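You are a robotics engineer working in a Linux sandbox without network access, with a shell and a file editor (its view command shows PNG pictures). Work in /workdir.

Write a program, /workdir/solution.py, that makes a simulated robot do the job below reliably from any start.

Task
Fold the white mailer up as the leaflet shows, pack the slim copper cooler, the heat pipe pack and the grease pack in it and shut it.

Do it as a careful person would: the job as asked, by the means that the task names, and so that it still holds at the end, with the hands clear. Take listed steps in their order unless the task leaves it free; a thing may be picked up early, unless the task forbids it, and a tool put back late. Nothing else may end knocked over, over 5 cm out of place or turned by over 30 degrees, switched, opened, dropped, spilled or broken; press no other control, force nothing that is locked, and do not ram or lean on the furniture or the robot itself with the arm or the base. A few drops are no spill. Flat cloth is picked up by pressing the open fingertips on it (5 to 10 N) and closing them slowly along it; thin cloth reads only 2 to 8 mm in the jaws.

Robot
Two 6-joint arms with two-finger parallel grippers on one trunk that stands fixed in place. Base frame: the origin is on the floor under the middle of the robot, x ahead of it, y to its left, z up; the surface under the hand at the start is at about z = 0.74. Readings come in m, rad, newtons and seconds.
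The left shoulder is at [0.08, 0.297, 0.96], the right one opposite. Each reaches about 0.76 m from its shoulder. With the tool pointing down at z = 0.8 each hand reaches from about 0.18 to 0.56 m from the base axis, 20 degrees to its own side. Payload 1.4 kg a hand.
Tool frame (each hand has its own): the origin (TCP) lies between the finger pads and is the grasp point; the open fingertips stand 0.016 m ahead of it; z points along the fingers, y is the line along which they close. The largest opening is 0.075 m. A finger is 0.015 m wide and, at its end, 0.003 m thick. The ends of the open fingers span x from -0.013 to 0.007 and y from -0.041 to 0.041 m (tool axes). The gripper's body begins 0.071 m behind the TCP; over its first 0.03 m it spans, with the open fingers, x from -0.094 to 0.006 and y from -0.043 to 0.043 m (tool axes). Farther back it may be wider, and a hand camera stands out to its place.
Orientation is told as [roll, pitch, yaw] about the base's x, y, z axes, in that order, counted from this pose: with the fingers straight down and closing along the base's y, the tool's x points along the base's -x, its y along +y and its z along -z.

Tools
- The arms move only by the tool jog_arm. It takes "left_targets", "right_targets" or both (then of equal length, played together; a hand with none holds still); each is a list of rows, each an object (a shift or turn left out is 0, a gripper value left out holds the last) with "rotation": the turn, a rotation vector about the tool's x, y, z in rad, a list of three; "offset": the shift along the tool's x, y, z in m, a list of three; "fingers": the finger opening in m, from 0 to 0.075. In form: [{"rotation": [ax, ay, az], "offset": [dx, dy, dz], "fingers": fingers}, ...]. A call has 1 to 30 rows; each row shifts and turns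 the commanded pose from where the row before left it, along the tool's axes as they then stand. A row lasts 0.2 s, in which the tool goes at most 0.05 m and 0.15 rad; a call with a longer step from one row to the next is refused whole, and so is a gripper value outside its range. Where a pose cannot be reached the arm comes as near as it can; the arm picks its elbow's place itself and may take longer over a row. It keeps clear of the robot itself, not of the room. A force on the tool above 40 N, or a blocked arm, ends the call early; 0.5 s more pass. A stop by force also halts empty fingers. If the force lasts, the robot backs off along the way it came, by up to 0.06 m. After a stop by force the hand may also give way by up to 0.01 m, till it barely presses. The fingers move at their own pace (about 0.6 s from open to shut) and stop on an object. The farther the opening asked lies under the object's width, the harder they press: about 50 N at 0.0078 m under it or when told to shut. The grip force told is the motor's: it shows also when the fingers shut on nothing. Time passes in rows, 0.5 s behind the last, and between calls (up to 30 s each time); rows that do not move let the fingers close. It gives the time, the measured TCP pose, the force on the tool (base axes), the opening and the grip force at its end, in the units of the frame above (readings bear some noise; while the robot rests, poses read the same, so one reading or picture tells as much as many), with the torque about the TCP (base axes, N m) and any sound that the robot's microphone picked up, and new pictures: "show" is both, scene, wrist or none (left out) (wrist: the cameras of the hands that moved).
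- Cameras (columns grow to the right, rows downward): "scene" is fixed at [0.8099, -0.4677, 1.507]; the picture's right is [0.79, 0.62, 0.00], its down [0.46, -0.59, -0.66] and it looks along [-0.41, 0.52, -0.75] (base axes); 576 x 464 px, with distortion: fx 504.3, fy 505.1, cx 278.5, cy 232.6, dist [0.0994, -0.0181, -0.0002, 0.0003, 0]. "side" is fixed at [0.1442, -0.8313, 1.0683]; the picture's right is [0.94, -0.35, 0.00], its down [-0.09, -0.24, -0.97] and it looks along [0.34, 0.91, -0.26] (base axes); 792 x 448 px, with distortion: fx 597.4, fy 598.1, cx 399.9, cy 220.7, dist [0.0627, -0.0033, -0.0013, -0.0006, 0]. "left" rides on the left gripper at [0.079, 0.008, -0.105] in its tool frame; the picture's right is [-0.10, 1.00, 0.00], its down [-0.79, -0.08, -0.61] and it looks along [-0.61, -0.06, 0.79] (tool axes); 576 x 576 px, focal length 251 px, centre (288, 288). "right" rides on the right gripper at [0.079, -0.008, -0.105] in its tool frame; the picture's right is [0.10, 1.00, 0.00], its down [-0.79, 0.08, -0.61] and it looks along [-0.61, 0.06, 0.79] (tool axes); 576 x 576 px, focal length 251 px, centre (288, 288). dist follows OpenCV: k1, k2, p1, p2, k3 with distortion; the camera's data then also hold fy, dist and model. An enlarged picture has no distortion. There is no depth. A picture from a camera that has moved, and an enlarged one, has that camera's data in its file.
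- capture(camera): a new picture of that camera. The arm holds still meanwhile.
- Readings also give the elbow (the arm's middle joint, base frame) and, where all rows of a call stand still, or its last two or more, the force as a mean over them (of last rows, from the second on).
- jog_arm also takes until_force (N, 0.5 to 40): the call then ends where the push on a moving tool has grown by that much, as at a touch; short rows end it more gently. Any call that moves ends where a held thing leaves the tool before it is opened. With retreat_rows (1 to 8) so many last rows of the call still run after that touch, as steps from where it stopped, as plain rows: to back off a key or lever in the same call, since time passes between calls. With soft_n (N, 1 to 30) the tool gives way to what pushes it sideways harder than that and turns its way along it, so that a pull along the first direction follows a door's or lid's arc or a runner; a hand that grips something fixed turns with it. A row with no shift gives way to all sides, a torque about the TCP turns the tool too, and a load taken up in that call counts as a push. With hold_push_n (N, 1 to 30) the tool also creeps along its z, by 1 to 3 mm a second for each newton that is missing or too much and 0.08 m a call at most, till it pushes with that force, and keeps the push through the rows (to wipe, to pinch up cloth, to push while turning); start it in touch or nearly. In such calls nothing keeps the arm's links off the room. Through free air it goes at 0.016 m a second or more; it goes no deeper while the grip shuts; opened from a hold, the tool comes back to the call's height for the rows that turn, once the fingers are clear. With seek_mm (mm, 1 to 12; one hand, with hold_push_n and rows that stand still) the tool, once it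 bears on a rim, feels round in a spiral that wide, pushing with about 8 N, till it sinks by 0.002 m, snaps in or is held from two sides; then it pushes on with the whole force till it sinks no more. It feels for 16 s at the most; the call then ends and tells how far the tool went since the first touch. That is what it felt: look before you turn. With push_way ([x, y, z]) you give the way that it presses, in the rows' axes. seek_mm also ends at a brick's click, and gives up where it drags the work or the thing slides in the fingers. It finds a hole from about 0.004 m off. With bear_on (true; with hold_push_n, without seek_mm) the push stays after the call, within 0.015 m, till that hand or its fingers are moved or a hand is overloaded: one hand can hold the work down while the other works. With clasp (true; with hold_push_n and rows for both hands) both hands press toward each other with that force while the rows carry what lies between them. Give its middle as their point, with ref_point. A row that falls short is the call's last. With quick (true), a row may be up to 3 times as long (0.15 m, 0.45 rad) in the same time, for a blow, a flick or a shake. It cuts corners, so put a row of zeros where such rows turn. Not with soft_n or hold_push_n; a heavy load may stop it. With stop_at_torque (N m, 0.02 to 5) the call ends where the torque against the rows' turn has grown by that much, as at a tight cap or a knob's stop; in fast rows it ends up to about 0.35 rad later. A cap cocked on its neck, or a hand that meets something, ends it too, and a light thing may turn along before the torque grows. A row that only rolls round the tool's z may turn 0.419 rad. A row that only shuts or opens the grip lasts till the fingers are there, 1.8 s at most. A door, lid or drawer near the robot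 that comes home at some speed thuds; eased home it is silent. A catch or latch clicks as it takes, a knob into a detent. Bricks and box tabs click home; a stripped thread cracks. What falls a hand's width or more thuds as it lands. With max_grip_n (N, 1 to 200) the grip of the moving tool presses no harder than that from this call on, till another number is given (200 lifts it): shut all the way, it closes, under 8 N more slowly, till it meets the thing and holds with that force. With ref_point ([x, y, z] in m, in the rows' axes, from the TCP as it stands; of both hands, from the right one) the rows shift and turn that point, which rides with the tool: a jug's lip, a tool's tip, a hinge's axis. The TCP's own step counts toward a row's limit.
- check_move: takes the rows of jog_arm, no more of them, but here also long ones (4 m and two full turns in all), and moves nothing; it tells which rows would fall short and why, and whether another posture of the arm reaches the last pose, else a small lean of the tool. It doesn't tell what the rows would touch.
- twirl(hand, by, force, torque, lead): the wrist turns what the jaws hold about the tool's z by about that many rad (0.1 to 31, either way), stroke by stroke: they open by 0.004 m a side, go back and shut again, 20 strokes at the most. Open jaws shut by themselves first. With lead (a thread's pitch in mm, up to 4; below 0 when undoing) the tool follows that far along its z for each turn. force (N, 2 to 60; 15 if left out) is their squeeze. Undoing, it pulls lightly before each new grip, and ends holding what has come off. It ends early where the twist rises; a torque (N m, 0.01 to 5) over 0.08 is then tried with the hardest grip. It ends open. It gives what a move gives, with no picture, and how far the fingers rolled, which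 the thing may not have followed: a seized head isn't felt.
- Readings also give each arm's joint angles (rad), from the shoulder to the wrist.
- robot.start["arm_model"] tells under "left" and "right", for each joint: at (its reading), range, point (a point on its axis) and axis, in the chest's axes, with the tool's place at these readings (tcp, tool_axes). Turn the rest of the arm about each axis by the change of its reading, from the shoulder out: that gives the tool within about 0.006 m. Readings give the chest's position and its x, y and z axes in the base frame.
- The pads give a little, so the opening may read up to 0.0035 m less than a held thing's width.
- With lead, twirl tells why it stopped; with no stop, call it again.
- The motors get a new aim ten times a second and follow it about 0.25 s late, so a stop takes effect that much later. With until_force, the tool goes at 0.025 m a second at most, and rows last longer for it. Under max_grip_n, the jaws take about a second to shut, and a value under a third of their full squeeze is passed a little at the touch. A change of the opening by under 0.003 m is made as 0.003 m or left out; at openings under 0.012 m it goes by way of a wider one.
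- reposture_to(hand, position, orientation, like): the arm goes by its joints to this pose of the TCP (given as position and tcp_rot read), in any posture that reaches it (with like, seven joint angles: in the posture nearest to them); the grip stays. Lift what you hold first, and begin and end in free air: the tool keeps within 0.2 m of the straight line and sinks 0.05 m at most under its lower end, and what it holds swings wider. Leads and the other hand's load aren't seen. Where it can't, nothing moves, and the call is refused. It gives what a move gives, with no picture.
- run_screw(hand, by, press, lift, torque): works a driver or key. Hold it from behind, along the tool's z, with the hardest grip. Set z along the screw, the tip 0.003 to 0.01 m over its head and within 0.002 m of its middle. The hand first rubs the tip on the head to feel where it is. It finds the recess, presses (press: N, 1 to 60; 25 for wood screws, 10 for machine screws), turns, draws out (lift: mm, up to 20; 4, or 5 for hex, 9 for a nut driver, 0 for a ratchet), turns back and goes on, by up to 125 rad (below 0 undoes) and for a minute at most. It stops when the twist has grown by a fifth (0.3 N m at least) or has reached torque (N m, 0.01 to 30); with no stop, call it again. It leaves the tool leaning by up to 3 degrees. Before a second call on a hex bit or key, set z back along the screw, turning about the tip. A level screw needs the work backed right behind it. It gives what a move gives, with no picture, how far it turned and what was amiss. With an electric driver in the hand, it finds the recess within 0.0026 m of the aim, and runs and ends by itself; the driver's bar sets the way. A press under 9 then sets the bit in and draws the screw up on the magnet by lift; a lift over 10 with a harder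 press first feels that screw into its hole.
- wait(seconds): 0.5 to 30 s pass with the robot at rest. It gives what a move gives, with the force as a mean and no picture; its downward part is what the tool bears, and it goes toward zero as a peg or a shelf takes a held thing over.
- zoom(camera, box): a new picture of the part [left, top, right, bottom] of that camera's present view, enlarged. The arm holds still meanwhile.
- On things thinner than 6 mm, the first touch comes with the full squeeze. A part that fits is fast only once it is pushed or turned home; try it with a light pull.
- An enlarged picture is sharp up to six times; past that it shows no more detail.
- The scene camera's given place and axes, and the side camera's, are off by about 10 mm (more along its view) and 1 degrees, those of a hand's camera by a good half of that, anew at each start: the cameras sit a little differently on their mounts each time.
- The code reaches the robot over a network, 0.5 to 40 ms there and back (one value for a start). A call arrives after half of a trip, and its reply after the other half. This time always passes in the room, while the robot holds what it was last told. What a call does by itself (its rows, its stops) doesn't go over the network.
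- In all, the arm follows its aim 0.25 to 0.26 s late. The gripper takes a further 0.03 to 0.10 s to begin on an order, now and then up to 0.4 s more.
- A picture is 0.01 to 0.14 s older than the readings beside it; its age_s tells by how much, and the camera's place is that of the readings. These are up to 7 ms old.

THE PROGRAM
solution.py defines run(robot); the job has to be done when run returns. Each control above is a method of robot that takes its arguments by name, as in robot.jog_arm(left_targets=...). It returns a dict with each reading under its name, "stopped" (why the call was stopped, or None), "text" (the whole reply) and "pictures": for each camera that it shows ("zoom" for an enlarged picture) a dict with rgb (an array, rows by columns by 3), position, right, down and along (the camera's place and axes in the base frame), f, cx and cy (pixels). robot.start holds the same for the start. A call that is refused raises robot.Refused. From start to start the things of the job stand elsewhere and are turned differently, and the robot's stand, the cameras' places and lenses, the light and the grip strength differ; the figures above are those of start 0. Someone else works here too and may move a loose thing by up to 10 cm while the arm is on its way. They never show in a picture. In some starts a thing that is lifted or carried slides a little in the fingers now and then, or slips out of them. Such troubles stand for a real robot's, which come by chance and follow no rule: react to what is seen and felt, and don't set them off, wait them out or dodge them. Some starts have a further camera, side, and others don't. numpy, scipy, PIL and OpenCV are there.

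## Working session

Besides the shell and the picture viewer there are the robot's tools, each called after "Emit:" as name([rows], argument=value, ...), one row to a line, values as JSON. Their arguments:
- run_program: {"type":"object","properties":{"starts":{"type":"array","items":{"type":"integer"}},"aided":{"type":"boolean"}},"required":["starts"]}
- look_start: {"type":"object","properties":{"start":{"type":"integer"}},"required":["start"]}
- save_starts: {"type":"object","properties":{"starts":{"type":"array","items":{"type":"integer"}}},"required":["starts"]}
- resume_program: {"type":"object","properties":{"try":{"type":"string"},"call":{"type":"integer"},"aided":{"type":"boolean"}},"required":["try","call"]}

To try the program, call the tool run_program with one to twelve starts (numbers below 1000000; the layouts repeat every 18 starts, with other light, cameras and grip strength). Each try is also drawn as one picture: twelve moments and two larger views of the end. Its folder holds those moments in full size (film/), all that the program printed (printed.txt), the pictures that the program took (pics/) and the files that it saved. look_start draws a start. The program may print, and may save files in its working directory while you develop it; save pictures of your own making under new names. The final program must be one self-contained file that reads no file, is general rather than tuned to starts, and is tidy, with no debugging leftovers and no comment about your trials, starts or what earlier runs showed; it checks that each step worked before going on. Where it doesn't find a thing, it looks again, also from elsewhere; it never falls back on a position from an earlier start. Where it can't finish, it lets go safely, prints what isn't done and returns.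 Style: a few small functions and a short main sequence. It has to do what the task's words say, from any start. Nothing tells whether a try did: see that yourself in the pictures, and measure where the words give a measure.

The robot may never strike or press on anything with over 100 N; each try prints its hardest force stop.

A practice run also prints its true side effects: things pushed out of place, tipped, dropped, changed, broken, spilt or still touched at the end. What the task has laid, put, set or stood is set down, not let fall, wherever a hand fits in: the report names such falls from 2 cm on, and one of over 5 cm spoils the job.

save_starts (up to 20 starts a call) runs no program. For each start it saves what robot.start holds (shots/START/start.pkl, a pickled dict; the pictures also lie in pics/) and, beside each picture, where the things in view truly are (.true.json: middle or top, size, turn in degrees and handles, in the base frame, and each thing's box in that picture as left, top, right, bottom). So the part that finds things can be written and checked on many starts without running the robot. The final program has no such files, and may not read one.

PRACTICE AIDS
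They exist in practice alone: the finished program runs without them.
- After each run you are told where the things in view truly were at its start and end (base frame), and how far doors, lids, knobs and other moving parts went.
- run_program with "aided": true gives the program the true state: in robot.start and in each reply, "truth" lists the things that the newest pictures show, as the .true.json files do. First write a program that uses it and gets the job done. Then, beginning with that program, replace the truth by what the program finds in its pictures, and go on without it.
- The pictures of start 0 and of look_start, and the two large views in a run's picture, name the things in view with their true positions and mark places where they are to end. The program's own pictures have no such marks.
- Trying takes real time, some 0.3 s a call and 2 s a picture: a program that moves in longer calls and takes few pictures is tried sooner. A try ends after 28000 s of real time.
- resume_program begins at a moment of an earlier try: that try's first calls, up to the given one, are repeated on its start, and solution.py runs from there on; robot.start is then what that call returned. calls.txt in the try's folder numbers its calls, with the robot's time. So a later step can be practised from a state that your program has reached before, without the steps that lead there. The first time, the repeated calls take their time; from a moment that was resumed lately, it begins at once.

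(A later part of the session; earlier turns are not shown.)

View /workdir/pics/leaf.png

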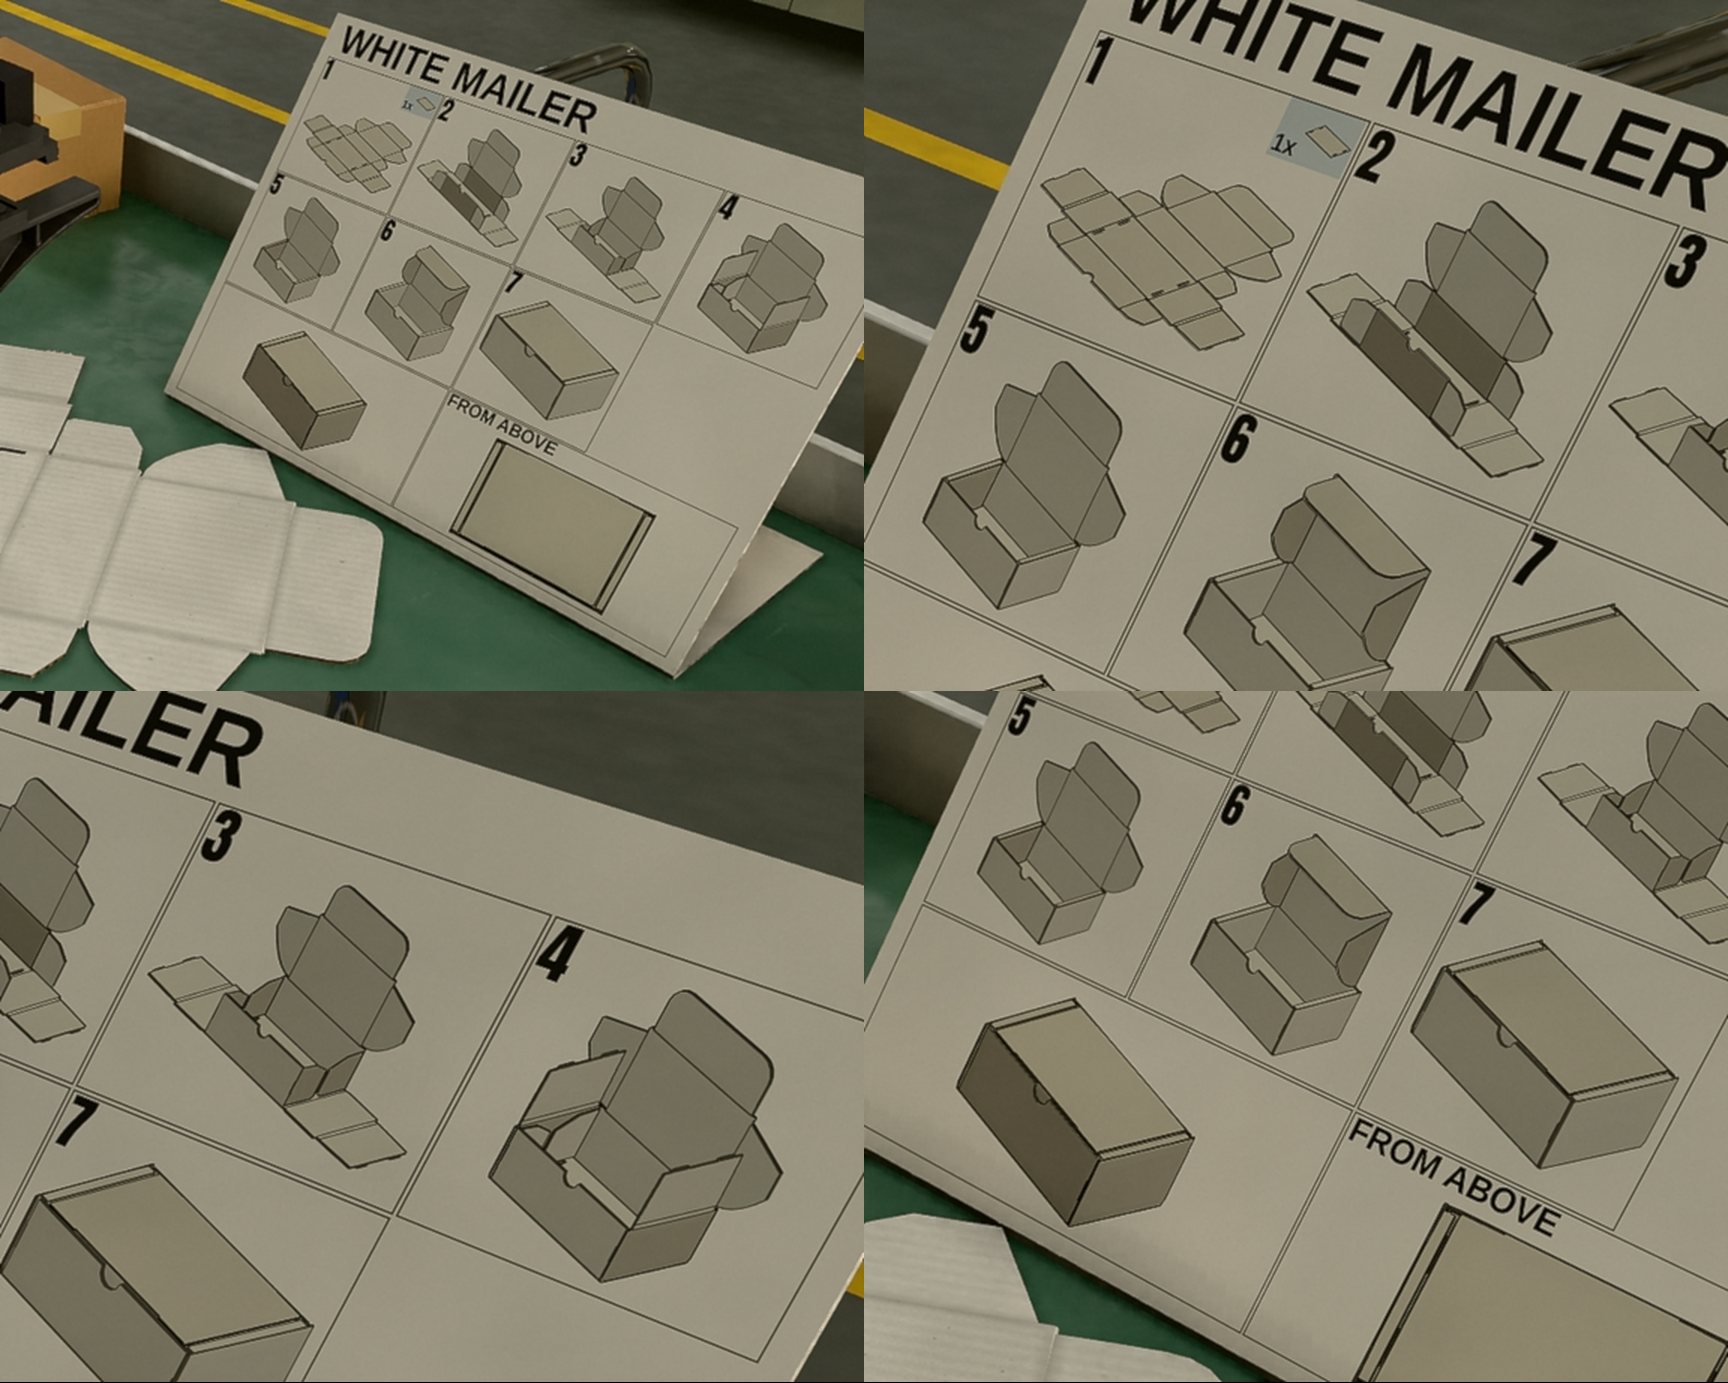

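```bash
cd /workdir; mkdir -p dev; cat > dev/geo.py <<'EOF'
import json,pickle,numpy as np,collections
acc=collections.defaultdict(lambda: collections.defaultdict(list))
poses={}
for s in range(18):
    T={}
    for c in ['scene','left','right','side']:
        try:
            for t in json.load(open(f'shots/{s}/pics/000_{c}.true.json'))['things']: T[t['name']]=t
        except Exception as e: pass
    m=T['white mailer']; c=np.array(m['centre'][:2]); a=np.radians(m['yaw'])
    # refine yaw using symmetric parts on axis
    num=0;den=0
    for n in ['lid','back wall','front wall']+[k[13:] for k in T if 'tuck' in k or 'flap' in k]:
        if 'white mailer '+n in T:
            d=np.array(T['white mailer '+n]['centre'][:2])-c
            R=np.array([[np.cos(a),np.sin(a)],[-np.sin(a),np.cos(a)]]); l=R@d
            num+=-l[0]*l[1]; den+=l[1]**2
    for n in T:
        if 'wall' in n and ('left' in n or 'right' in n):
            d=np.array(T[n]['centre'][:2])-c
            R=np.array([[np.cos(a),np.sin(a)],[-np.sin(a),np.cos(a)]]); l=R@d
            num+=l[0]*l[1]; den+=l[0]**2
    if den: a+=num/den
    poses[s]=(c[0],c[1],a)
    R=np.array([[np.cos(a),np.sin(a)],[-np.sin(a),np.cos(a)]])
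    for n,t in T.items():
        if 'mailer' not in n: continue
        for k in ['centre','pivot','top']:
            if k in t: acc[n][k].append(R@(np.array(t[k][:2])-c))
        if 'handles' in t: acc[n]['h'].append(R@(np.array(t['handles'][0][:2])-c))
        if 'axis' in t: acc[n]['axis'].append(R@(np.array(t['axis'][:2]))/1000)
        if 'shut_open' in t: acc[n]['so'].append(np.array(t['shut_open'])/1000)
for n in sorted(acc):
    print(n, {k:(np.round(np.mean(v,0)*1000,1).tolist(),len(v)) for k,v in acc[n].items()})
pickle.dump(poses,open('dev/poses.pkl','wb'))
EOF
python3 dev/geo.py; python3 -c "
import pickle
for s in range(18):
    d=pickle.load(open(f'shots/{s}/start.pkl','rb'))
    p=d['pictures']
    print(s,p['scene']['position'],p['scene']['f'],p['scene']['dist'],p['side']['position'],p['side']['f'],p['left']['f'],p['right']['f'], p['left'].keys() if s==0 else '')
"
```

```text
white mailer {'centre': ([0.0, 0.0], 18)}
white mailer back wall {'centre': ([0.1, 90.7], 13), 'pivot': ([0.1, 56.5], 13), 'axis': ([1.0, 0.0], 13), 'so': ([90.0, 0.0], 13)}
white mailer front wall {'centre': ([0.1, -90.2], 16), 'pivot': ([0.1, -56.4], 16), 'axis': ([-1.0, 0.0], 16), 'so': ([90.0, 0.0], 16)}
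white mailer inside {'top': ([0.1, 4.1], 18)}
white mailer left back ear {'centre': ([-115.2, 89.2], 10), 'pivot': ([-89.8, 91.3], 10), 'h': ([-134.3, 85.4], 10), 'axis': ([-0.0, 1.0], 10), 'so': ([90.0, 0.0], 10)}
white mailer left front ear {'centre': ([-115.1, -89.1], 13), 'pivot': ([-90.0, -91.0], 13), 'h': ([-134.2, -85.2], 13), 'axis': ([0.0, 1.0], 13), 'so': ([90.0, 0.0], 13)}
white mailer left inner wall {'centre': ([-201.7, -0.1], 9), 'pivot': ([-168.1, -0.1], 9), 'h': ([-227.5, 0.1], 9), 'axis': ([0.0, 1.0], 9), 'so': ([90.0, 0.0], 9)}
white mailer left lid wing {'centre': ([-107.2, 179.3], 5), 'pivot': ([-82.0, 177.6], 5), 'h': ([-133.0, 190.3], 5), 'axis': ([-0.0, 1.0], 5), 'so': ([90.0, 0.0], 5)}
white mailer left outer wall {'centre': ([-127.5, 0.1], 17), 'pivot': ([-93.4, -0.0], 17), 'axis': ([0.0, 1.0], 17), 'so': ([90.0, 0.0], 17)}
white mailer left wall top {'centre': ([-164.8, -0.1], 11), 'pivot': ([-161.3, -0.0], 11), 'axis': ([0.0, 1.0], 11), 'so': ([90.0, 0.0], 11)}
white mailer lid {'centre': ([0.3, 179.6], 8), 'pivot': ([0.1, 124.5], 8), 'axis': ([1.0, 0.0], 8), 'so': ([90.0, 0.0], 8)}
white mailer right back ear {'centre': ([115.1, 89.3], 15), 'pivot': ([89.9, 91.3], 15), 'h': ([134.5, 85.4], 15), 'axis': ([-0.0, -1.0], 15), 'so': ([90.0, 0.0], 15)}
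white mailer right front ear {'centre': ([115.0, -89.2], 17), 'pivot': ([90.0, -91.2], 17), 'h': ([134.4, -85.2], 17), 'axis': ([-0.0, -1.0], 17), 'so': ([90.0, 0.0], 17)}
white mailer right inner wall {'centre': ([201.5, 0.1], 17), 'pivot': ([168.2, -0.0], 17), 'h': ([227.3, 0.0], 17), 'axis': ([-0.0, -1.0], 17), 'so': ([90.0, 0.0], 17)}
white mailer right lid wing {'centre': ([107.3, 179.4], 11), 'pivot': ([82.1, 178.0], 11), 'h': ([133.0, 190.4], 11), 'axis': ([0.0, -1.0], 11), 'so': ([90.0, 0.0], 11)}
white mailer right outer wall {'centre': ([127.4, 0.0], 17), 'pivot': ([93.2, 0.1], 17), 'axis': ([-0.0, -1.0], 17), 'so': ([90.0, 0.0], 17)}
white mailer right wall top {'centre': ([164.8, 0.1], 17), 'pivot': ([161.3, 0.1], 17), 'axis': ([-0.0, -1.0], 17), 'so': ([90.0, 0.0], 17)}
white mailer tuck flap {'centre': ([0.2, 264.8], 2), 'pivot': ([0.3, 233.9], 2), 'h': ([0.1, 286.8], 2), 'axis': ([1.0, -0.0], 2), 'so': ([90.0, 0.0], 2)}
0 [ 0.8099 -0.4677  1.507 ] 504.3 [ 0.0994 -0.0181 -0.0002  0.0003  0.    ] [ 0.1442 -0.8313  1.0683] 597.4 251.1 251.1 dict_keys(['position', 'right', 'down', 'along', 'f', 'cx', 'cy', 'age_s', 'rgb'])
1 [-0.2852  1.341   1.7694] 621.8 [ 0.0994 -0.0181 -0.0002  0.0003  0.    ] [0.259  0.9993 1.112 ] 597.4 251.1 251.1 
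2 [-0.2579  1.2985  1.8796] 621.8 [ 0.0994 -0.0181 -0.0002  0.0003  0.    ] [0.1552 0.9708 1.0761] 595.5 251.1 251.1 
3 [0.2665 1.0398 1.6657] 621.8 [ 0.0994 -0.0181 -0.0002  0.0003  0.    ] [ 0.1102 -0.7048  1.0924] 597.4 251.1 251.1 
4 [0.3518 0.7348 1.5756] 621.8 [ 0.0994 -0.0181 -0.0002  0.0003  0.    ] [ 0.1314 -0.7438  1.1397] 589.5 251.1 251.1 
5 [0.8914 0.4992 1.5282] 466.8 [ 0.0994 -0.0181 -0.0002  0.0003  0.    ] [-0.047   0.7569  1.1664] 597.4 251.1 251.1 
6 [ 0.9967 -0.0823  1.5005] 484.4 [ 0.0994 -0.0181 -0.0002  0.0003  0.    ] [ 0.0047 -0.7927  1.1182] 596.2 251.1 251.1 
7 [-0.062  -0.7014  1.3364] 513.7 [ 0.0994 -0.0181 -0.0002  0.0003  0.    ] [0.0635 0.6874 1.1434] 597.4 251.1 251.1 
8 [ 0.3784 -0.7766  1.4213] 522.5 [ 0.0994 -0.0181 -0.0002  0.0003  0.    ] [-0.0598  0.8055  1.1835] 597.4 251.1 251.1 
9 [ 0.0538 -0.5957  1.3334] 510.4 [ 0.0994 -0.0181 -0.0002  0.0003  0.    ] [0.1446 0.9003 1.1802] 552.8 251.1 251.1 
10 [ 0.2315 -0.5047  1.5894] 450.2 [ 0.0994 -0.0181 -0.0002  0.0003  0.    ] [ 0.1663 -0.818   1.0572] 597.4 251.1 251.1 
11 [ 1.0482 -0.053   1.4609] 518.5 [ 0.0994 -0.0181 -0.0002  0.0003  0.    ] [0.0989 0.9183 1.091 ] 597.4 251.1 251.1 
12 [ 0.3406 -0.7273  1.3555] 470.5 [ 0.0994 -0.0181 -0.0002  0.0003  0.    ] [ 0.2102 -1.5216  1.3829] 597.4 251.1 251.1 
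13 [-0.0229  0.4816  1.6684] 507.2 [ 0.0994 -0.0181 -0.0002  0.0003  0.    ] [ 0.0334 -0.8058  1.1364] 597.4 251.1 251.1 
14 [1.1394 0.5264 1.3925] 451.5 [ 0.0994 -0.0181 -0.0002  0.0003  0.    ] [-0.121   0.8515  1.277 ] 597.4 251.1 251.1 
15 [ 0.4265 -0.767   1.3792] 477.0 [ 0.0994 -0.0181 -0.0002  0.0003  0.    ] [-0.1383  0.8892  1.3252] 597.4 251.1 251.1 
16 [0.2707 0.602  1.6613] 583.5 [ 0.0994 -0.0181 -0.0002  0.0003  0.    ] [0.2579 0.9711 1.0658] 597.4 251.1 251.1 
17 [0.2418 0.5907 1.4077] 579.4 [ 0.0994 -0.0181 -0.0002  0.0003  0.    ] [ 0.1136 -0.8646  1.1195] 569.2 251.1 251.1 
```

```bash
cd /workdir; cat > dev/lib0.py <<'EOF'
import numpy as np, pickle, os, json
from PIL import Image
from scipy.spatial.transform import Rotation as Rot
R0=np.diag([-1.,1,-1])
def rpy2R(r): return Rot.from_euler('xyz',r).as_matrix()@R0
def R2rpy(R): return Rot.from_matrix(R@R0.T).as_euler('xyz')
def rv(v): return Rot.from_rotvec(v).as_matrix()
def lg(R): return Rot.from_matrix(R).as_rotvec()
class Bot:
    def __init__(s,robot):
        s.r=robot; s.last=dict(robot.start); s.log=[]
        s.cmd={h:s.pose(h) for h in('left','right')}
    def pose(s,h): return np.array(s.last[h+'_position']), rpy2R(s.last[h+'_tcp_rot'])
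    def rows(s,h,p,R,n,g):
        p0,Rr=s.cmd[h]; d=lg(Rr.T@R)/n; out=[]
        for i in range(n):
            row={'offset':(Rr.T@(p-p0)/n).tolist(),'rotation':d.tolist()}
            if g is not None: row['fingers']=g
            out.append(row); Rr=Rr@rv(d)
        return out
    def go(s,v=0.04,w=0.14,kw={},**t):
        n=1
        for h,(p,R,g) in t.items():
            p0,Rr=s.cmd[h]; n=max(n,int(np.ceil(np.linalg.norm(np.array(p)-p0)/v)),int(np.ceil(np.linalg.norm(lg(Rr.T@R))/w)))
        rows={h:s.rows(h,np.array(p),R,n,g) for h,(p,R,g) in t.items()}
        for i in range(0,n,30):
            r=s.r.jog_arm(**{h+'_targets':rows[h][i:i+30] for h in t},**kw); s.last.update(r)
        for h,(p,R,g) in t.items():
            s.cmd[h]=(np.array(p),R); pm,Rm=s.pose(h)
            print(h,'cmd',np.round(p,4),'err mm',np.round((pm-p)*1e3,1),'deg',np.round(np.degrees(lg(Rm@R.T)),1),'F',r[h+'_ft_force'],'q',r[h+'_joint angles'],'g',r[h+'_grip_width'],r['stopped'],r['clock'])
        return r
    def zoom(s,cam,box,name):
        r=s.r.zoom(camera=cam,box=[int(b) for b in box]); p=r['pictures']['zoom']
        s.log.append((name,p,{k:v for k,v in s.last.items() if k not in('pictures',)},r.get('truth')))
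        Image.fromarray(p['rgb']).save(name+'.png'); return p
    def zoom_at(s,cam,pt,half,name):
        c=s.r.start['pictures'][cam]; d=np.array(pt)-c['position']; z=d@c['along']
        u=c['cx']+c['f']*(d@c['right'])/z; v=c['cy']+c['f']*(d@c['down'])/z; k=c['f']*half/z
        H,W=c['rgb'].shape[:2]
        return s.zoom(cam,[max(0,u-k),max(0,v-k),min(W,u+k),min(H,v+k)],name)
    def cap(s,cam,name):
        r=s.r.capture(camera=cam); p=r['pictures'][cam]
        s.log.append((name,p,{k:v for k,v in s.last.items() if k not in('pictures',)},r.get('truth')))
        Image.fromarray(p['rgb']).save(name+'.png'); return r
    def save(s): pickle.dump(s.log,open('log.pkl','wb'))
EOF
cat > solution.py <<'EOF'
import sys; sys.path.insert(0,'/workdir/dev')
from lib0 import *
def run(robot):
    b=Bot(robot)
    r=b.go(left=([0.2,0.62,0.98],rpy2R([0,0,1.0]),None), right=([0.33,-0.3,0.9],rpy2R([0,0,0]),None))
    print(r['text']); print([k for k in r])
    for i,(x,y) in enumerate([(0.3,0.14),(0.3,-0.1),(0.33,0.013),(0.48,0.1),(0.48,-0.08),(0.6,0.013)]):
        b.zoom_at('scene',[x,y,0.743],0.12,f'blank{i}')
    for i,(yaw,g) in enumerate([(0.15,0.075),(0.15+np.pi/2,0.075),(0.15+np.pi/2,0.0),(0.9,0.0),(0.15,0.0),(-0.6,0.075),(0.15-np.pi/2,0.075)]):
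        b.go(right=([0.33,-0.3,0.86],rpy2R([0,0,yaw]),g))
        b.zoom_at('side',[0.33,-0.3,0.92],0.1,f'g{i}')
        if i in(0,2): b.cap('right',f'w{i}')
    for k in range(3):
        b.go(right=([0.33,-0.3,0.86],rpy2R([0,0,0.15-np.pi/2]),g))
    b.go(right=([0.33,-0.3,0.9],rpy2R([0,0,0]),g))
    for k in range(6):
        b.go(right=([0.33+0.002*k,-0.3,0.9],rpy2R([0,0,0]),g))
    for k in range(6):
        b.go(right=([0.34-0.002*k,-0.3,0.9],rpy2R([0,0,0]),g))
    b.save()
EOF
```

```text
(no output)
```

Emit:
run_program(starts=[4])

```text
start 4: the program ran to its end; ended at 30 s after 39 calls; force stops 0; side effects: none; picture: runs/003_start4/film.png
truly, at the start (base frame, m): white mailer middle [0.359, 0.013, 0.741], turned -90.0 degrees; slim copper cooler middle [0.464, 0.322, 0.748], turned 128.0 degrees; white mailer inside top [0.363, 0.013, 0.743], turned -90.0 degrees; heat pipe pack middle [0.448, -0.297, 0.748], turned -32.0 degrees; grease pack middle [0.633, 0.233, 0.748], turned -173.0 degrees; white mailer right outer wall middle [0.358, -0.115, 0.741], turned to -0.0 degrees (shut 90.0, open 0.0); white mailer right front ear middle [0.269, -0.101, 0.741], turned to -0.0 degrees (shut 90.0, open 0.0); white mailer right wall top middle [0.358, -0.152, 0.741], turned to 0.0 degrees (shut 90.0, open 0.0); white mailer right inner wall middle [0.358, -0.189, 0.741], turned to 0.0 degrees (shut 90.0, open 0.0); white mailer right back ear middle [0.448, -0.103, 0.741], turned to 0.0 degrees (shut 90.0, open 0.0); white mailer front wall middle [0.269, 0.014, 0.741], turned to 0.0 degrees (shut 90.0, open 0.0); white mailer back wall middle [0.45, 0.012, 0.741], turned to -0.0 degrees (shut 90.0, open 0.0); white mailer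 right lid wing middle [0.538, -0.096, 0.741], turned to 0.0 degrees (shut 90.0, open 0.0); white mailer left front ear middle [0.271, 0.129, 0.741], turned to -0.0 degrees (shut 90.0, open 0.0); white mailer lid middle [0.539, 0.011, 0.741], turned to -0.0 degrees (shut 90.0, open 0.0); white mailer left outer wall middle [0.361, 0.14, 0.741], turned to -0.0 degrees (shut 90.0, open 0.0)
truly, at the end (base frame, m): white mailer middle [0.359, 0.013, 0.741], turned -90.0 degrees; slim copper cooler middle [0.464, 0.322, 0.748], turned 128.0 degrees; white mailer inside top [0.363, 0.013, 0.743], turned -90.0 degrees; heat pipe pack middle [0.448, -0.297, 0.748], turned -32.0 degrees; grease pack middle [0.633, 0.233, 0.748], turned -173.0 degrees; white mailer right inner wall middle [0.358, -0.189, 0.741], turned to 0.0 degrees (shut 90.0, open 0.0); white mailer right wall top middle [0.358, -0.152, 0.741], turned to 0.0 degrees (shut 90.0, open 0.0); white mailer right outer wall middle [0.358, -0.115, 0.741], turned to -0.0 degrees (shut 90.0, open 0.0); white mailer right front ear middle [0.269, -0.101, 0.741], turned to -0.0 degrees (shut 90.0, open 0.0); white mailer right back ear middle [0.448, -0.103, 0.741], turned to 0.0 degrees (shut 90.0, open 0.0); white mailer right lid wing middle [0.538, -0.096, 0.741], turned to 0.0 degrees (shut 90.0, open 0.0); white mailer front wall middle [0.269, 0.014, 0.741], turned to 0.0 degrees (shut 90.0, open 0.0); white mailer back wall middle [0.45, 0.012, 0.741], turned to -0.0 degrees (shut 90.0, open 0.0); white mailer lid middle [0.539, 0.011, 0.741], turned to -0.0 degrees (shut 90.0, open 0.0)
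truly, parts that move: white mailer right outer wall turns from 90 (shut) to 0 (open) degrees: -0 at the start, -0 to -0 on the way, -0 at the end; white mailer right front ear turns from 90 (shut) to 0 (open) degrees: -0 at the start, -0 to -0 on the way, -0 at the end; white mailer right wall top turns from 90 (shut) to 0 (open) degrees: 0 at the start, 0 to 0 on the way, 0 at the end; white mailer right inner wall turns from 90 (shut) to 0 (open) degrees: 0 at the start, 0 to 0 on the way, 0 at the end; white mailer right back ear turns from 90 (shut) to 0 (open) degrees: 0 at the start, 0 to 0 on the way, 0 at the end; white mailer front wall turns from 90 (shut) to 0 (open) degrees: 0 at the start, 0 to 0 on the way, 0 at the end; white mailer back wall turns from 90 (shut) to 0 (open) degrees: -0 at the start, -0 to -0 on the way, -0 at the end; white mailer right lid wing turns from 90 (shut) to 0 (open) degrees: 0 at the start, 0 to 0 on the way, 0 at the end
745 None 17.7
right cmd [ 0.33 -0.3   0.86] err mm [-1.5  2.6 -2.5] deg [0.2 1.1 1.2] F [6.6, -1.0, -0.8] q [-0.147, 0.166, 0.0, 2.154, 0.843, 1.571, 1.255] g 0.0745 None 18.4
right cmd [ 0.33 -0.3   0.86] err mm [-1.5  2.6 -2.5] deg [0.2 1.1 1.2] F [6.4, -0.5, -0.1] q [-0.147, 0.166, 0.0, 2.154, 0.843, 1.571, 1.255] g 0.0745 None 19.1
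right cmd [ 0.33 -0.3   0.9 ] err mm [ 0.1  0.6 -2.2] deg [ 0.2 -0.8 -2.4] F [-3.9, -0.4, -2.3] q [-0.005, 0.195, 0.0, 1.939, 0.993, 1.567, 0.037] g 0.0745 None 21.8
right cmd [ 0.33 -0.3   0.9 ] err mm [-0.7 -0.5 -2.2] deg [ 0.2 -0.7 -1.1] F [-5.3, 0.0, -2.6] q [-0.005, 0.195, 0.0, 1.939, 0.995, 1.567, 0.014] g 0.0745 None 22.6
right cmd [ 0.332 -0.3    0.9  ] err mm [-1.2 -0.6 -0.8] deg [ 0.2 -0.9 -1. ] F [-6.0, -0.8, -1.9] q [-0.005, 0.195, 0.0, 1.934, 0.997, 1.567, 0.01] g 0.0745 None 23.3
right cmd [ 0.334 -0.3    0.9  ] err mm [-0.1 -0.7  0.6] deg [ 0.2 -1.2 -1. ] F [-7.5, -0.1, -0.6] q [-0.005, 0.199, 0.0, 1.922, 0.998, 1.567, 0.01] g 0.0745 None 24.0
right cmd [ 0.336 -0.3    0.9  ] err mm [-0.9 -0.7  0.8] deg [ 0.2 -1.2 -0.9] F [-7.1, -0.5, -1.5] q [-0.005, 0.206, 0.0, 1.915, 1.002, 1.567, 0.01] g 0.0745 None 24.7
right cmd [ 0.338 -0.3    0.9  ] err mm [-1.2 -0.7  0.7] deg [ 0.2 -1.2 -0.9] F [-7.9, -0.1, -2.3] q [-0.005, 0.211, 0.0, 1.906, 1.004, 1.567, 0.01] g 0.0745 None 25.4
right cmd [ 0.34 -0.3   0.9 ] err mm [-0.5 -0.6  0.5] deg [ 0.2 -1.2 -0.9] F [-8.0, -0.2, -1.7] q [-0.005, 0.222, 0.0, 1.895, 1.004, 1.567, 0.01] g 0.0745 None 26.1
right cmd [ 0.34 -0.3   0.9 ] err mm [-0.5 -0.6  0.5] deg [ 0.2 -1.2 -0.9] F [-8.5, 0.2, -1.7] q [-0.005, 0.222, 0.0, 1.895, 1.005, 1.567, 0.01] g 0.0745 None 26.8
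right cmd [ 0.338 -0.3    0.9  ] err mm [ 1.5 -0.7  0.7] deg [ 0.2 -1.2 -0.9] F [-6.3, 0.5, -0.7] q [-0.007, 0.222, 0.0, 1.895, 1.005, 1.567, 0.01] g 0.0745 None 27.5
right cmd [ 0.336 -0.3    0.9  ] err mm [ 3.6 -0.5  0.8] deg [ 0.2 -1.2 -0.9] F [-2.2, -1.3, -0.5] q [-0.005, 0.222, 0.0, 1.894, 1.005, 1.567, 0.01] g 0.0745 None 28.2
right cmd [ 0.334 -0.3    0.9  ] err mm [ 5.7 -0.8  0.9] deg [ 0.2 -1.2 -0.9] F [0.0, -0.8, 0.4] q [-0.007, 0.22, 0.0, 1.894, 1.005, 1.567, 0.009] g 0.0745 None 29.0
right cmd [ 0.332 -0.3    0.9  ] err mm [ 7.6 -0.6  1. ] deg [ 0.2 -1.3 -0.8] F [3.2, -0.3, 0.3] q [-0.005, 0.22, 0.0, 1.894, 1.005, 1.567, 0.009] g 0.0745 None 29.7
right cmd [ 0.33 -0.3   0.9 ] err mm [ 7.1 -0.7 -0.6] deg [ 0.2 -0.8 -0.8] F [4.8, -0.1, 0.9] q [-0.005, 0.22, 0.0, 1.902, 1.005, 1.567, 0.009] g 0.0745 None 30.4
```

```bash
cd /workdir; cat > dev/mont.py <<'EOF'
import sys
from PIL import Image, ImageDraw
# usage: mont.py out cols width files...
out,cols,w=sys.argv[1],int(sys.argv[2]),int(sys.argv[3]); fs=sys.argv[4:]
ims=[Image.open(f).convert('RGB') for f in fs]
ims=[i.resize((w,int(i.size[1]*w/i.size[0])),Image.LANCZOS) for i in ims]
h=max(i.size[1] for i in ims); rows=(len(ims)+cols-1)//cols
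W=Image.new('RGB',(w*cols,h*rows))
for j,i in enumerate(ims):
    ImageDraw.Draw(i).text((3,3),fs[j].split('/')[-1],fill=(255,255,0)); W.paste(i,((j%cols)*w,(j//cols)*h))
W.save(out)
EOF
cd runs/003_start4; cut -c1-200 printed.txt | head -42; python3 ../../dev/mont.py /workdir/pics/m.png 3 640 g?.png w?.png
```

```text
left cmd [0.2  0.62 0.98] err mm [0.4 0.  2.5] deg [ 1.6 -0.3 -1.9] F [-3.7, -8.7, -4.0] q [-1.133, 0.452, 0.0, 1.255, 1.408, 1.578, -0.166] g 0.075 None 2.2
right cmd [ 0.33 -0.3   0.9 ] err mm [1.1 2.8 2.3] deg [ 0.1  0.9 -1.1] F [4.7, -0.2, 2.0] q [0.005, 0.222, 0.0, 1.894, 1.042, 1.567, 0.024] g 0.075 None 2.2
clock: 2.2
left_position: [0.2004, 0.62, 0.9825]
left_tcp_rot: [0.012, -0.026, 0.967]
left_ft_force: [-3.7, -8.7, -4.0]
left_moment: [0.08, -0.08, -0.05]
left_grip_width: 0.075
left_finger_force: 0.1
left_joint angles: [-1.133, 0.452, 0.0, 1.255, 1.408, 1.578, -0.166]
left_elbow: [0.1169, 0.423, 1.1969]
right_position: [0.3311, -0.2972, 0.9023]
right_tcp_rot: [0.001, 0.016, -0.019]
right_ft_force: [4.7, -0.2, 2.0]
right_moment: [0.06, 0.12, -0.1]
right_grip_width: 0.075
right_finger_force: 0.1
right_joint angles: [0.005, 0.222, 0.0, 1.894, 1.042, 1.567, 0.024]
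right_elbow: [0.138, -0.3001, 1.218]
left joints allow a turn about the tool's z of: [1.92, -2.269]
right joints allow a turn about the tool's z of: [2.094, -2.094]
chest position: [0.0, -0.0001, 0.9599]
chest axes: [[1.0, 0.0, 0.0], [0.0, 1.0, 0.0], [0.0, 0.0, 1.0]]
['stopped', 'text', 'clock', 'left_position', 'left_tcp_rot', 'left_ft_force', 'left_moment', 'left_grip_width', 'left_finger_force', 'left_joint angles', 'left_elbow', 'right_position', 'right_tcp_ro
right cmd [ 0.33 -0.3   0.86] err mm [-0.6 -1.6  9. ] deg [ 0.2  0.4 -2. ] F [0.2, -0.4, 3.2] q [0.01, 0.253, 0.0, 1.993, 0.902, 1.567, -0.106] g 0.075 None 4.1
right cmd [ 0.33 -0.3   0.86] err mm [-3.  -0.5 -3.2] deg [-0.   1.6 -2.8] F [7.0, 0.1, -1.2] q [0.161, 0.127, 0.0, 2.201, 0.841, 1.566, -1.513] g 0.075 None 7.4
right cmd [ 0.33 -0.3   0.86] err mm [-1.9 -0.7 -3.2] deg [ 0.1  1.6 -1. ] F [7.7, 1.1, 0.7] q [0.159, 0.127, 0.0, 2.201, 0.841, 1.566, -1.545] g 0.0 None 8.7
right cmd [ 0.33 -0.3   0.86] err mm [-2.4  0.5  0.8] deg [ 0.2 -0.3  1.7] F [-7.1, 0.0, -0.8] q [0.119, 0.195, 0.0, 2.1, 0.84, 1.566, -0.812] g 0.0 None 11.0
right cmd [ 0.33 -0.3   0.86] err mm [-0.3  0.4  0.7] deg [ 0.2 -1.   2.7] F [-6.3, 0.0, -0.6] q [0.028, 0.244, 0.0, 2.037, 0.841, 1.567, -0.169] g 0.0 None 12.9
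right cmd [ 0.33 -0.3   0.86] err mm [ 5.3 -0.3  0.9] deg [-0.  -1.   2.5] F [2.6, 0.0, 0.1] q [-0.075, 0.244, 0.0, 2.037, 0.841, 1.571, 0.482] g 0.0745 None 14.9
right cmd [ 0.33 -0.3   0.86] err mm [-2.5  2.5 -2.6] deg [0.2 1.1 2.8] F [7.1, -0.3, -0.8] q [-0.147, 0.168, 0.0, 2.152, 0.843, 1.571, 1.227] g 0.0745 None 16.8
right cmd [ 0.33 -0.3   0.86] err mm [-1.4  2.6 -2.5] deg [0.2 1.1 1.2] F [6.6, -0.1, -1.6] q [-0.147, 0.166, 0.0, 2.154, 0.843, 1.571, 1.255] g 0.0745 None 17.7
right cmd [ 0.33 -0.3   0.86] err mm [-1.5  2.6 -2.5] deg [0.2 1.1 1.2] F [6.6, -1.0, -0.8] q [-0.147, 0.166, 0.0, 2.154, 0.843, 1.571, 1.255] g 0.0745 None 18.4
right cmd [ 0.33 -0.3   0.86] err mm [-1.5  2.6 -2.5] deg [0.2 1.1 1.2] F [6.4, -0.5, -0.1] q [-0.147, 0.166, 0.0, 2.154, 0.843, 1.571, 1.255] g 0.0745 None 19.1
right cmd [ 0.33 -0.3   0.9 ] err mm [ 0.1  0.6 -2.2] deg [ 0.2 -0.8 -2.4] F [-3.9, -0.4, -2.3] q [-0.005, 0.195, 0.0, 1.939, 0.993, 1.567, 0.037] g 0.0745 None 21.8
right cmd [ 0.33 -0.3   0.9 ] err mm [-0.7 -0.5 -2.2] deg [ 0.2 -0.7 -1.1] F [-5.3, 0.0, -2.6] q [-0.005, 0.195, 0.0, 1.939, 0.995, 1.567, 0.014] g 0.0745 None 22.6
right cmd [ 0.332 -0.3    0.9  ] err mm [-1.2 -0.6 -0.8] deg [ 0.2 -0.9 -1. ] F [-6.0, -0.8, -1.9] q [-0.005, 0.195, 0.0, 1.934, 0.997, 1.567, 0.01] g 0.0745 None 23.3
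right cmd [ 0.334 -0.3    0.9  ] err mm [-0.1 -0.7  0.6] deg [ 0.2 -1.2 -1. ] F [-7.5, -0.1, -0.6] q [-0.005, 0.199, 0.0, 1.922, 0.998, 1.567, 0.01] g 0.0745 None 24.0
right cmd [ 0.336 -0.3    0.9  ] err mm [-0.9 -0.7  0.8] deg [ 0.2 -1.2 -0.9] F [-7.1, -0.5, -1.5] q [-0.005, 0.206, 0.0, 1.915, 1.002, 1.567, 0.01] g 0.0745 None 24.7
right cmd [ 0.338 -0.3    0.9  ] err mm [-1.2 -0.7  0.7] deg [ 0.2 -1.2 -0.9] F [-7.9, -0.1, -2.3] q [-0.005, 0.211, 0.0, 1.906, 1.004, 1.567, 0.01] g 0.0745 None 25.4
right cmd [ 0.34 -0.3   0.9 ] err mm [-0.5 -0.6  0.5] deg [ 0.2 -1.2 -0.9] F [-8.0, -0.2, -1.7] q [-0.005, 0.222, 0.0, 1.895, 1.004, 1.567, 0.01] g 0.0745 None 26.1
right cmd [ 0.34 -0.3   0.9 ] err mm [-0.5 -0.6  0.5] deg [ 0.2 -1.2 -0.9] F [-8.5, 0.2, -1.7] q [-0.005, 0.222, 0.0, 1.895, 1.005, 1.567, 0.01] g 0.0745 None 26.8
```

View /workdir/pics/m.png

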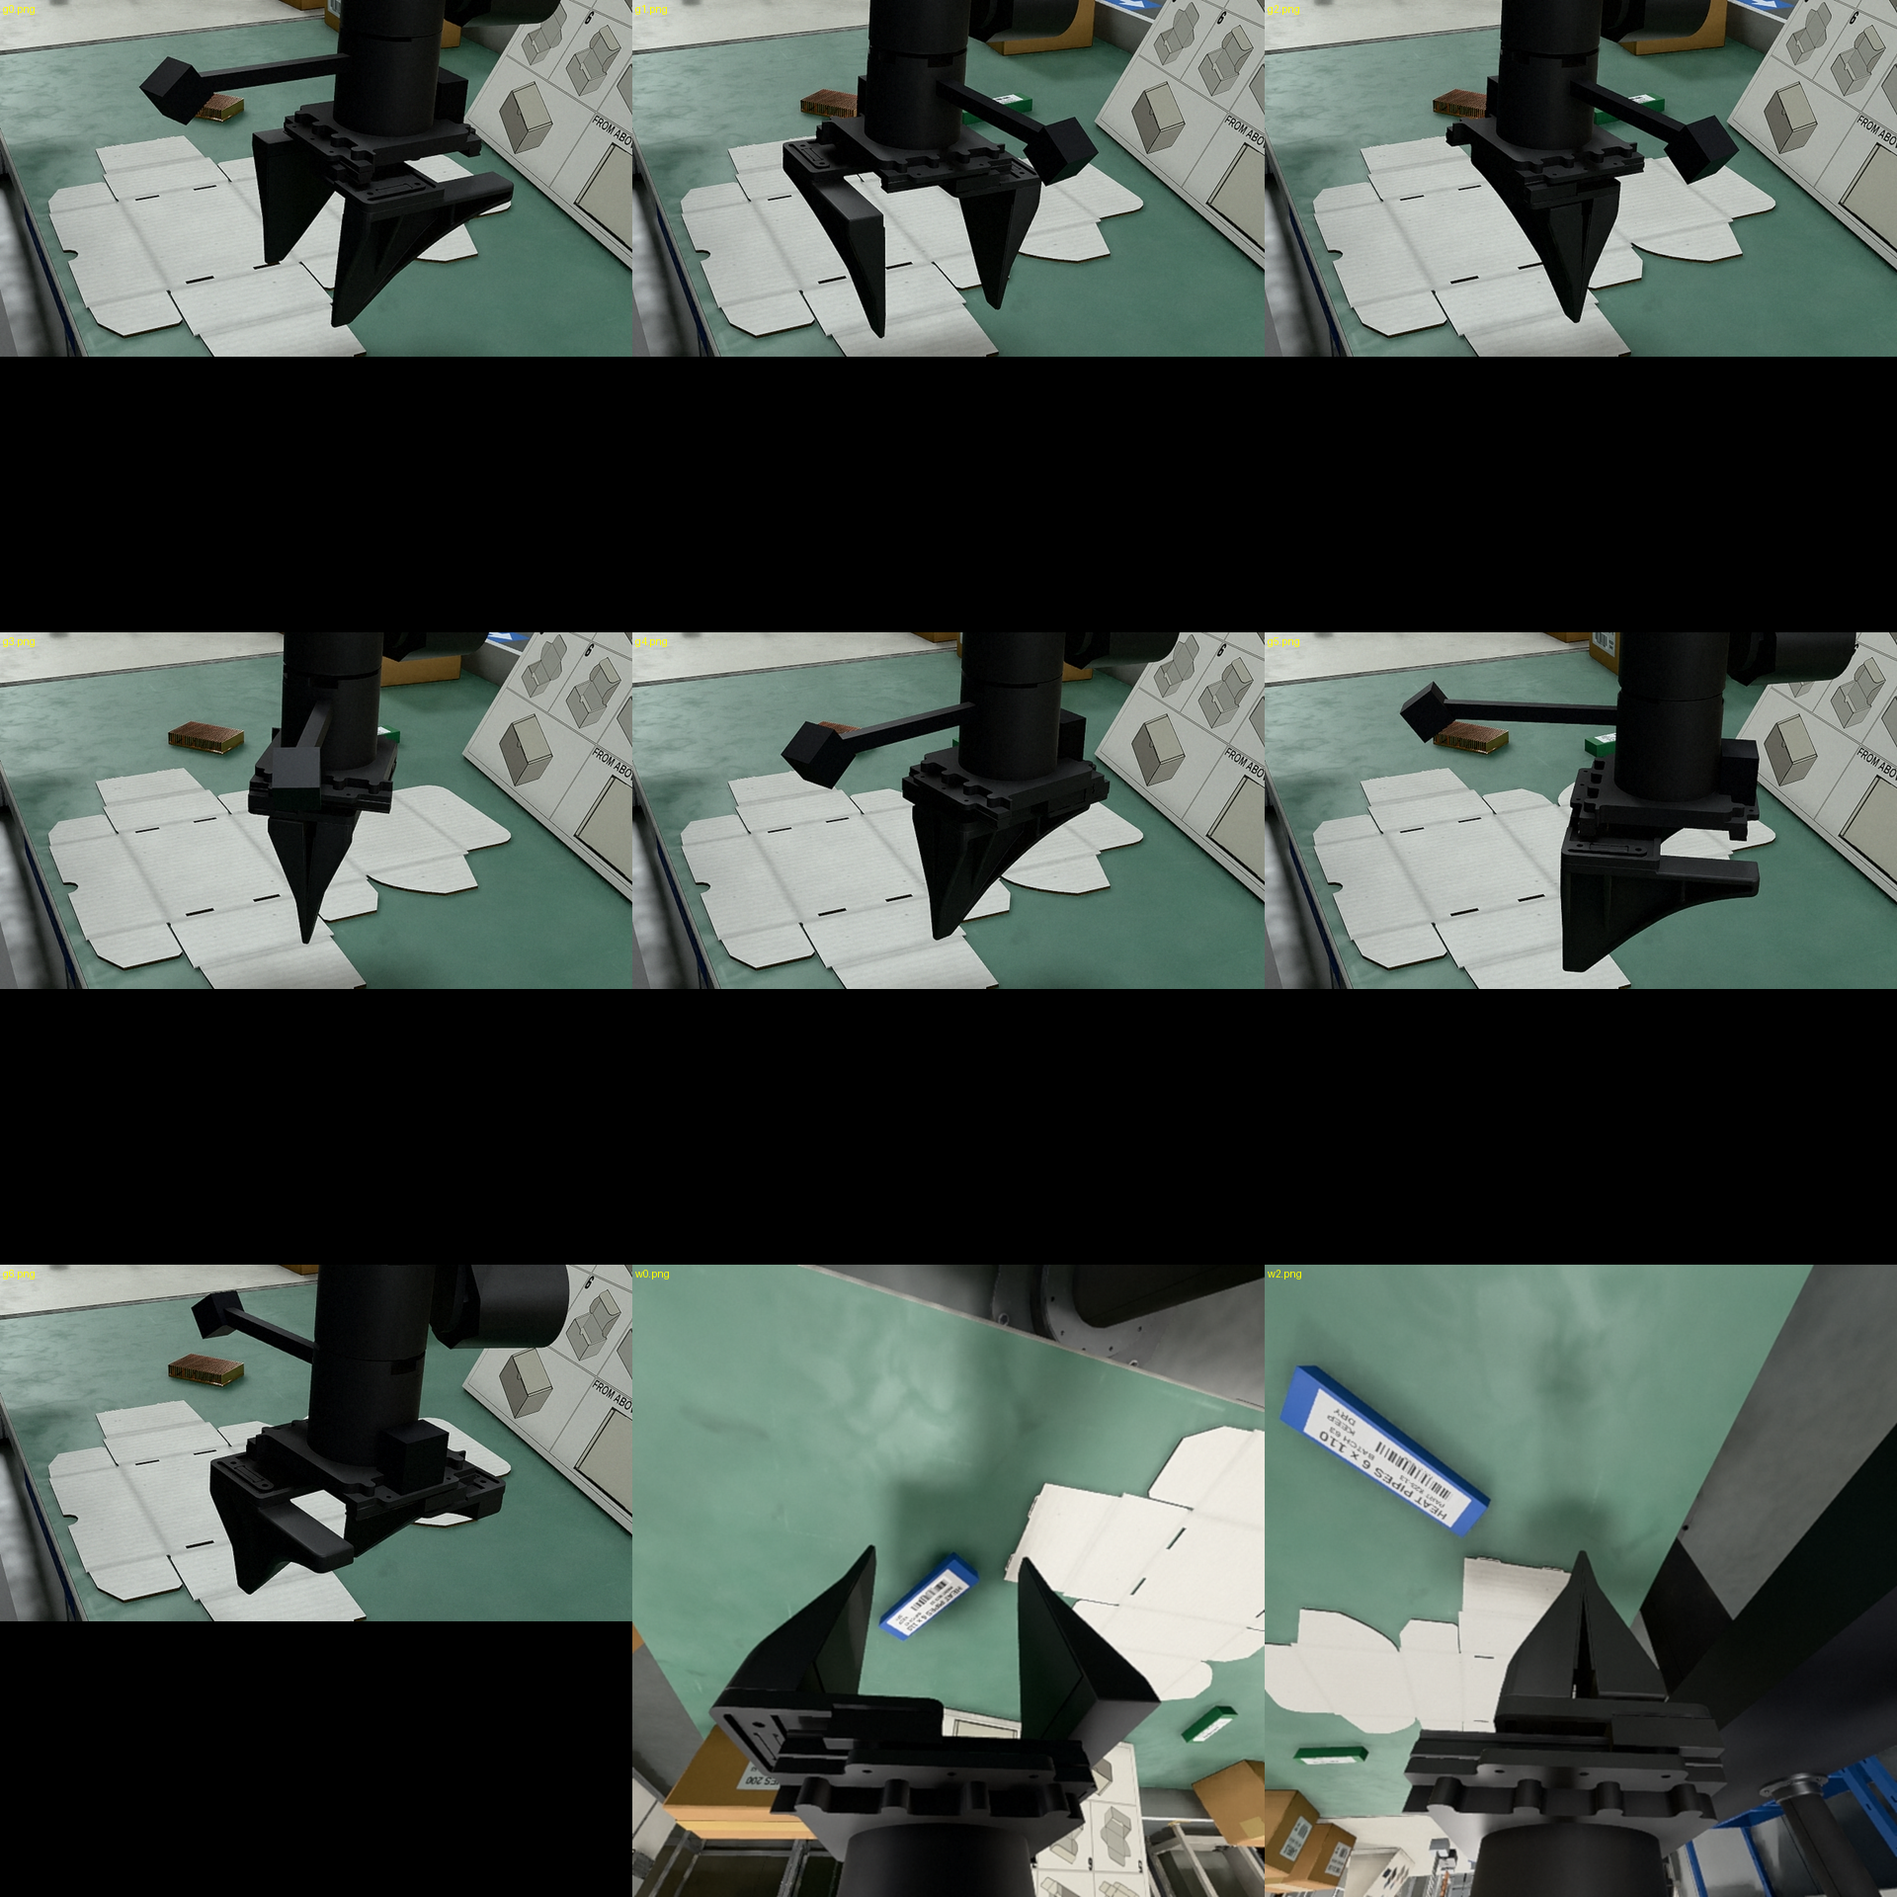

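```bash
cd /workdir; cat > dev/rect.py <<'EOF'
import pickle,numpy as np,cv2
L=pickle.load(open('runs/003_start4/log.pkl','rb'))
x0,y0,a=pickle.load(open('dev/poses.pkl','rb'))[4]
S=3.0
U,V=np.meshgrid(np.arange(-260,260,1/S),np.arange(315,-145,-1/S))
X=x0+(np.cos(a)*U-np.sin(a)*V)/1e3; Y=y0+(np.sin(a)*U+np.cos(a)*V)/1e3
P=np.stack([X,Y,0*X+0.743],-1)
acc=np.zeros(P.shape); w=np.zeros(X.shape)
for n,c,_,_ in L:
    if not n.startswith('blank'): continue
    d=P-c['position']; z=d@c['along']; u=c['cx']+c['f']*(d@c['right'])/z; v=c['cy']+c['f']*(d@c['down'])/z
    im=cv2.remap(c['rgb'],u.astype('f4'),v.astype('f4'),cv2.INTER_CUBIC)
    H,W=c['rgb'].shape[:2]; k=np.clip(np.minimum(np.minimum(u,W-1-u),np.minimum(v,H-1-v)),0,40)
    acc+=im*k[...,None]; w+=k
im=(acc/np.maximum(w,1e-6)[...,None]).astype('u1')
cv2.imwrite('pics/rect.png',im[...,::-1])
EOF
python3 dev/rect.py
```

```text
(no output)
```

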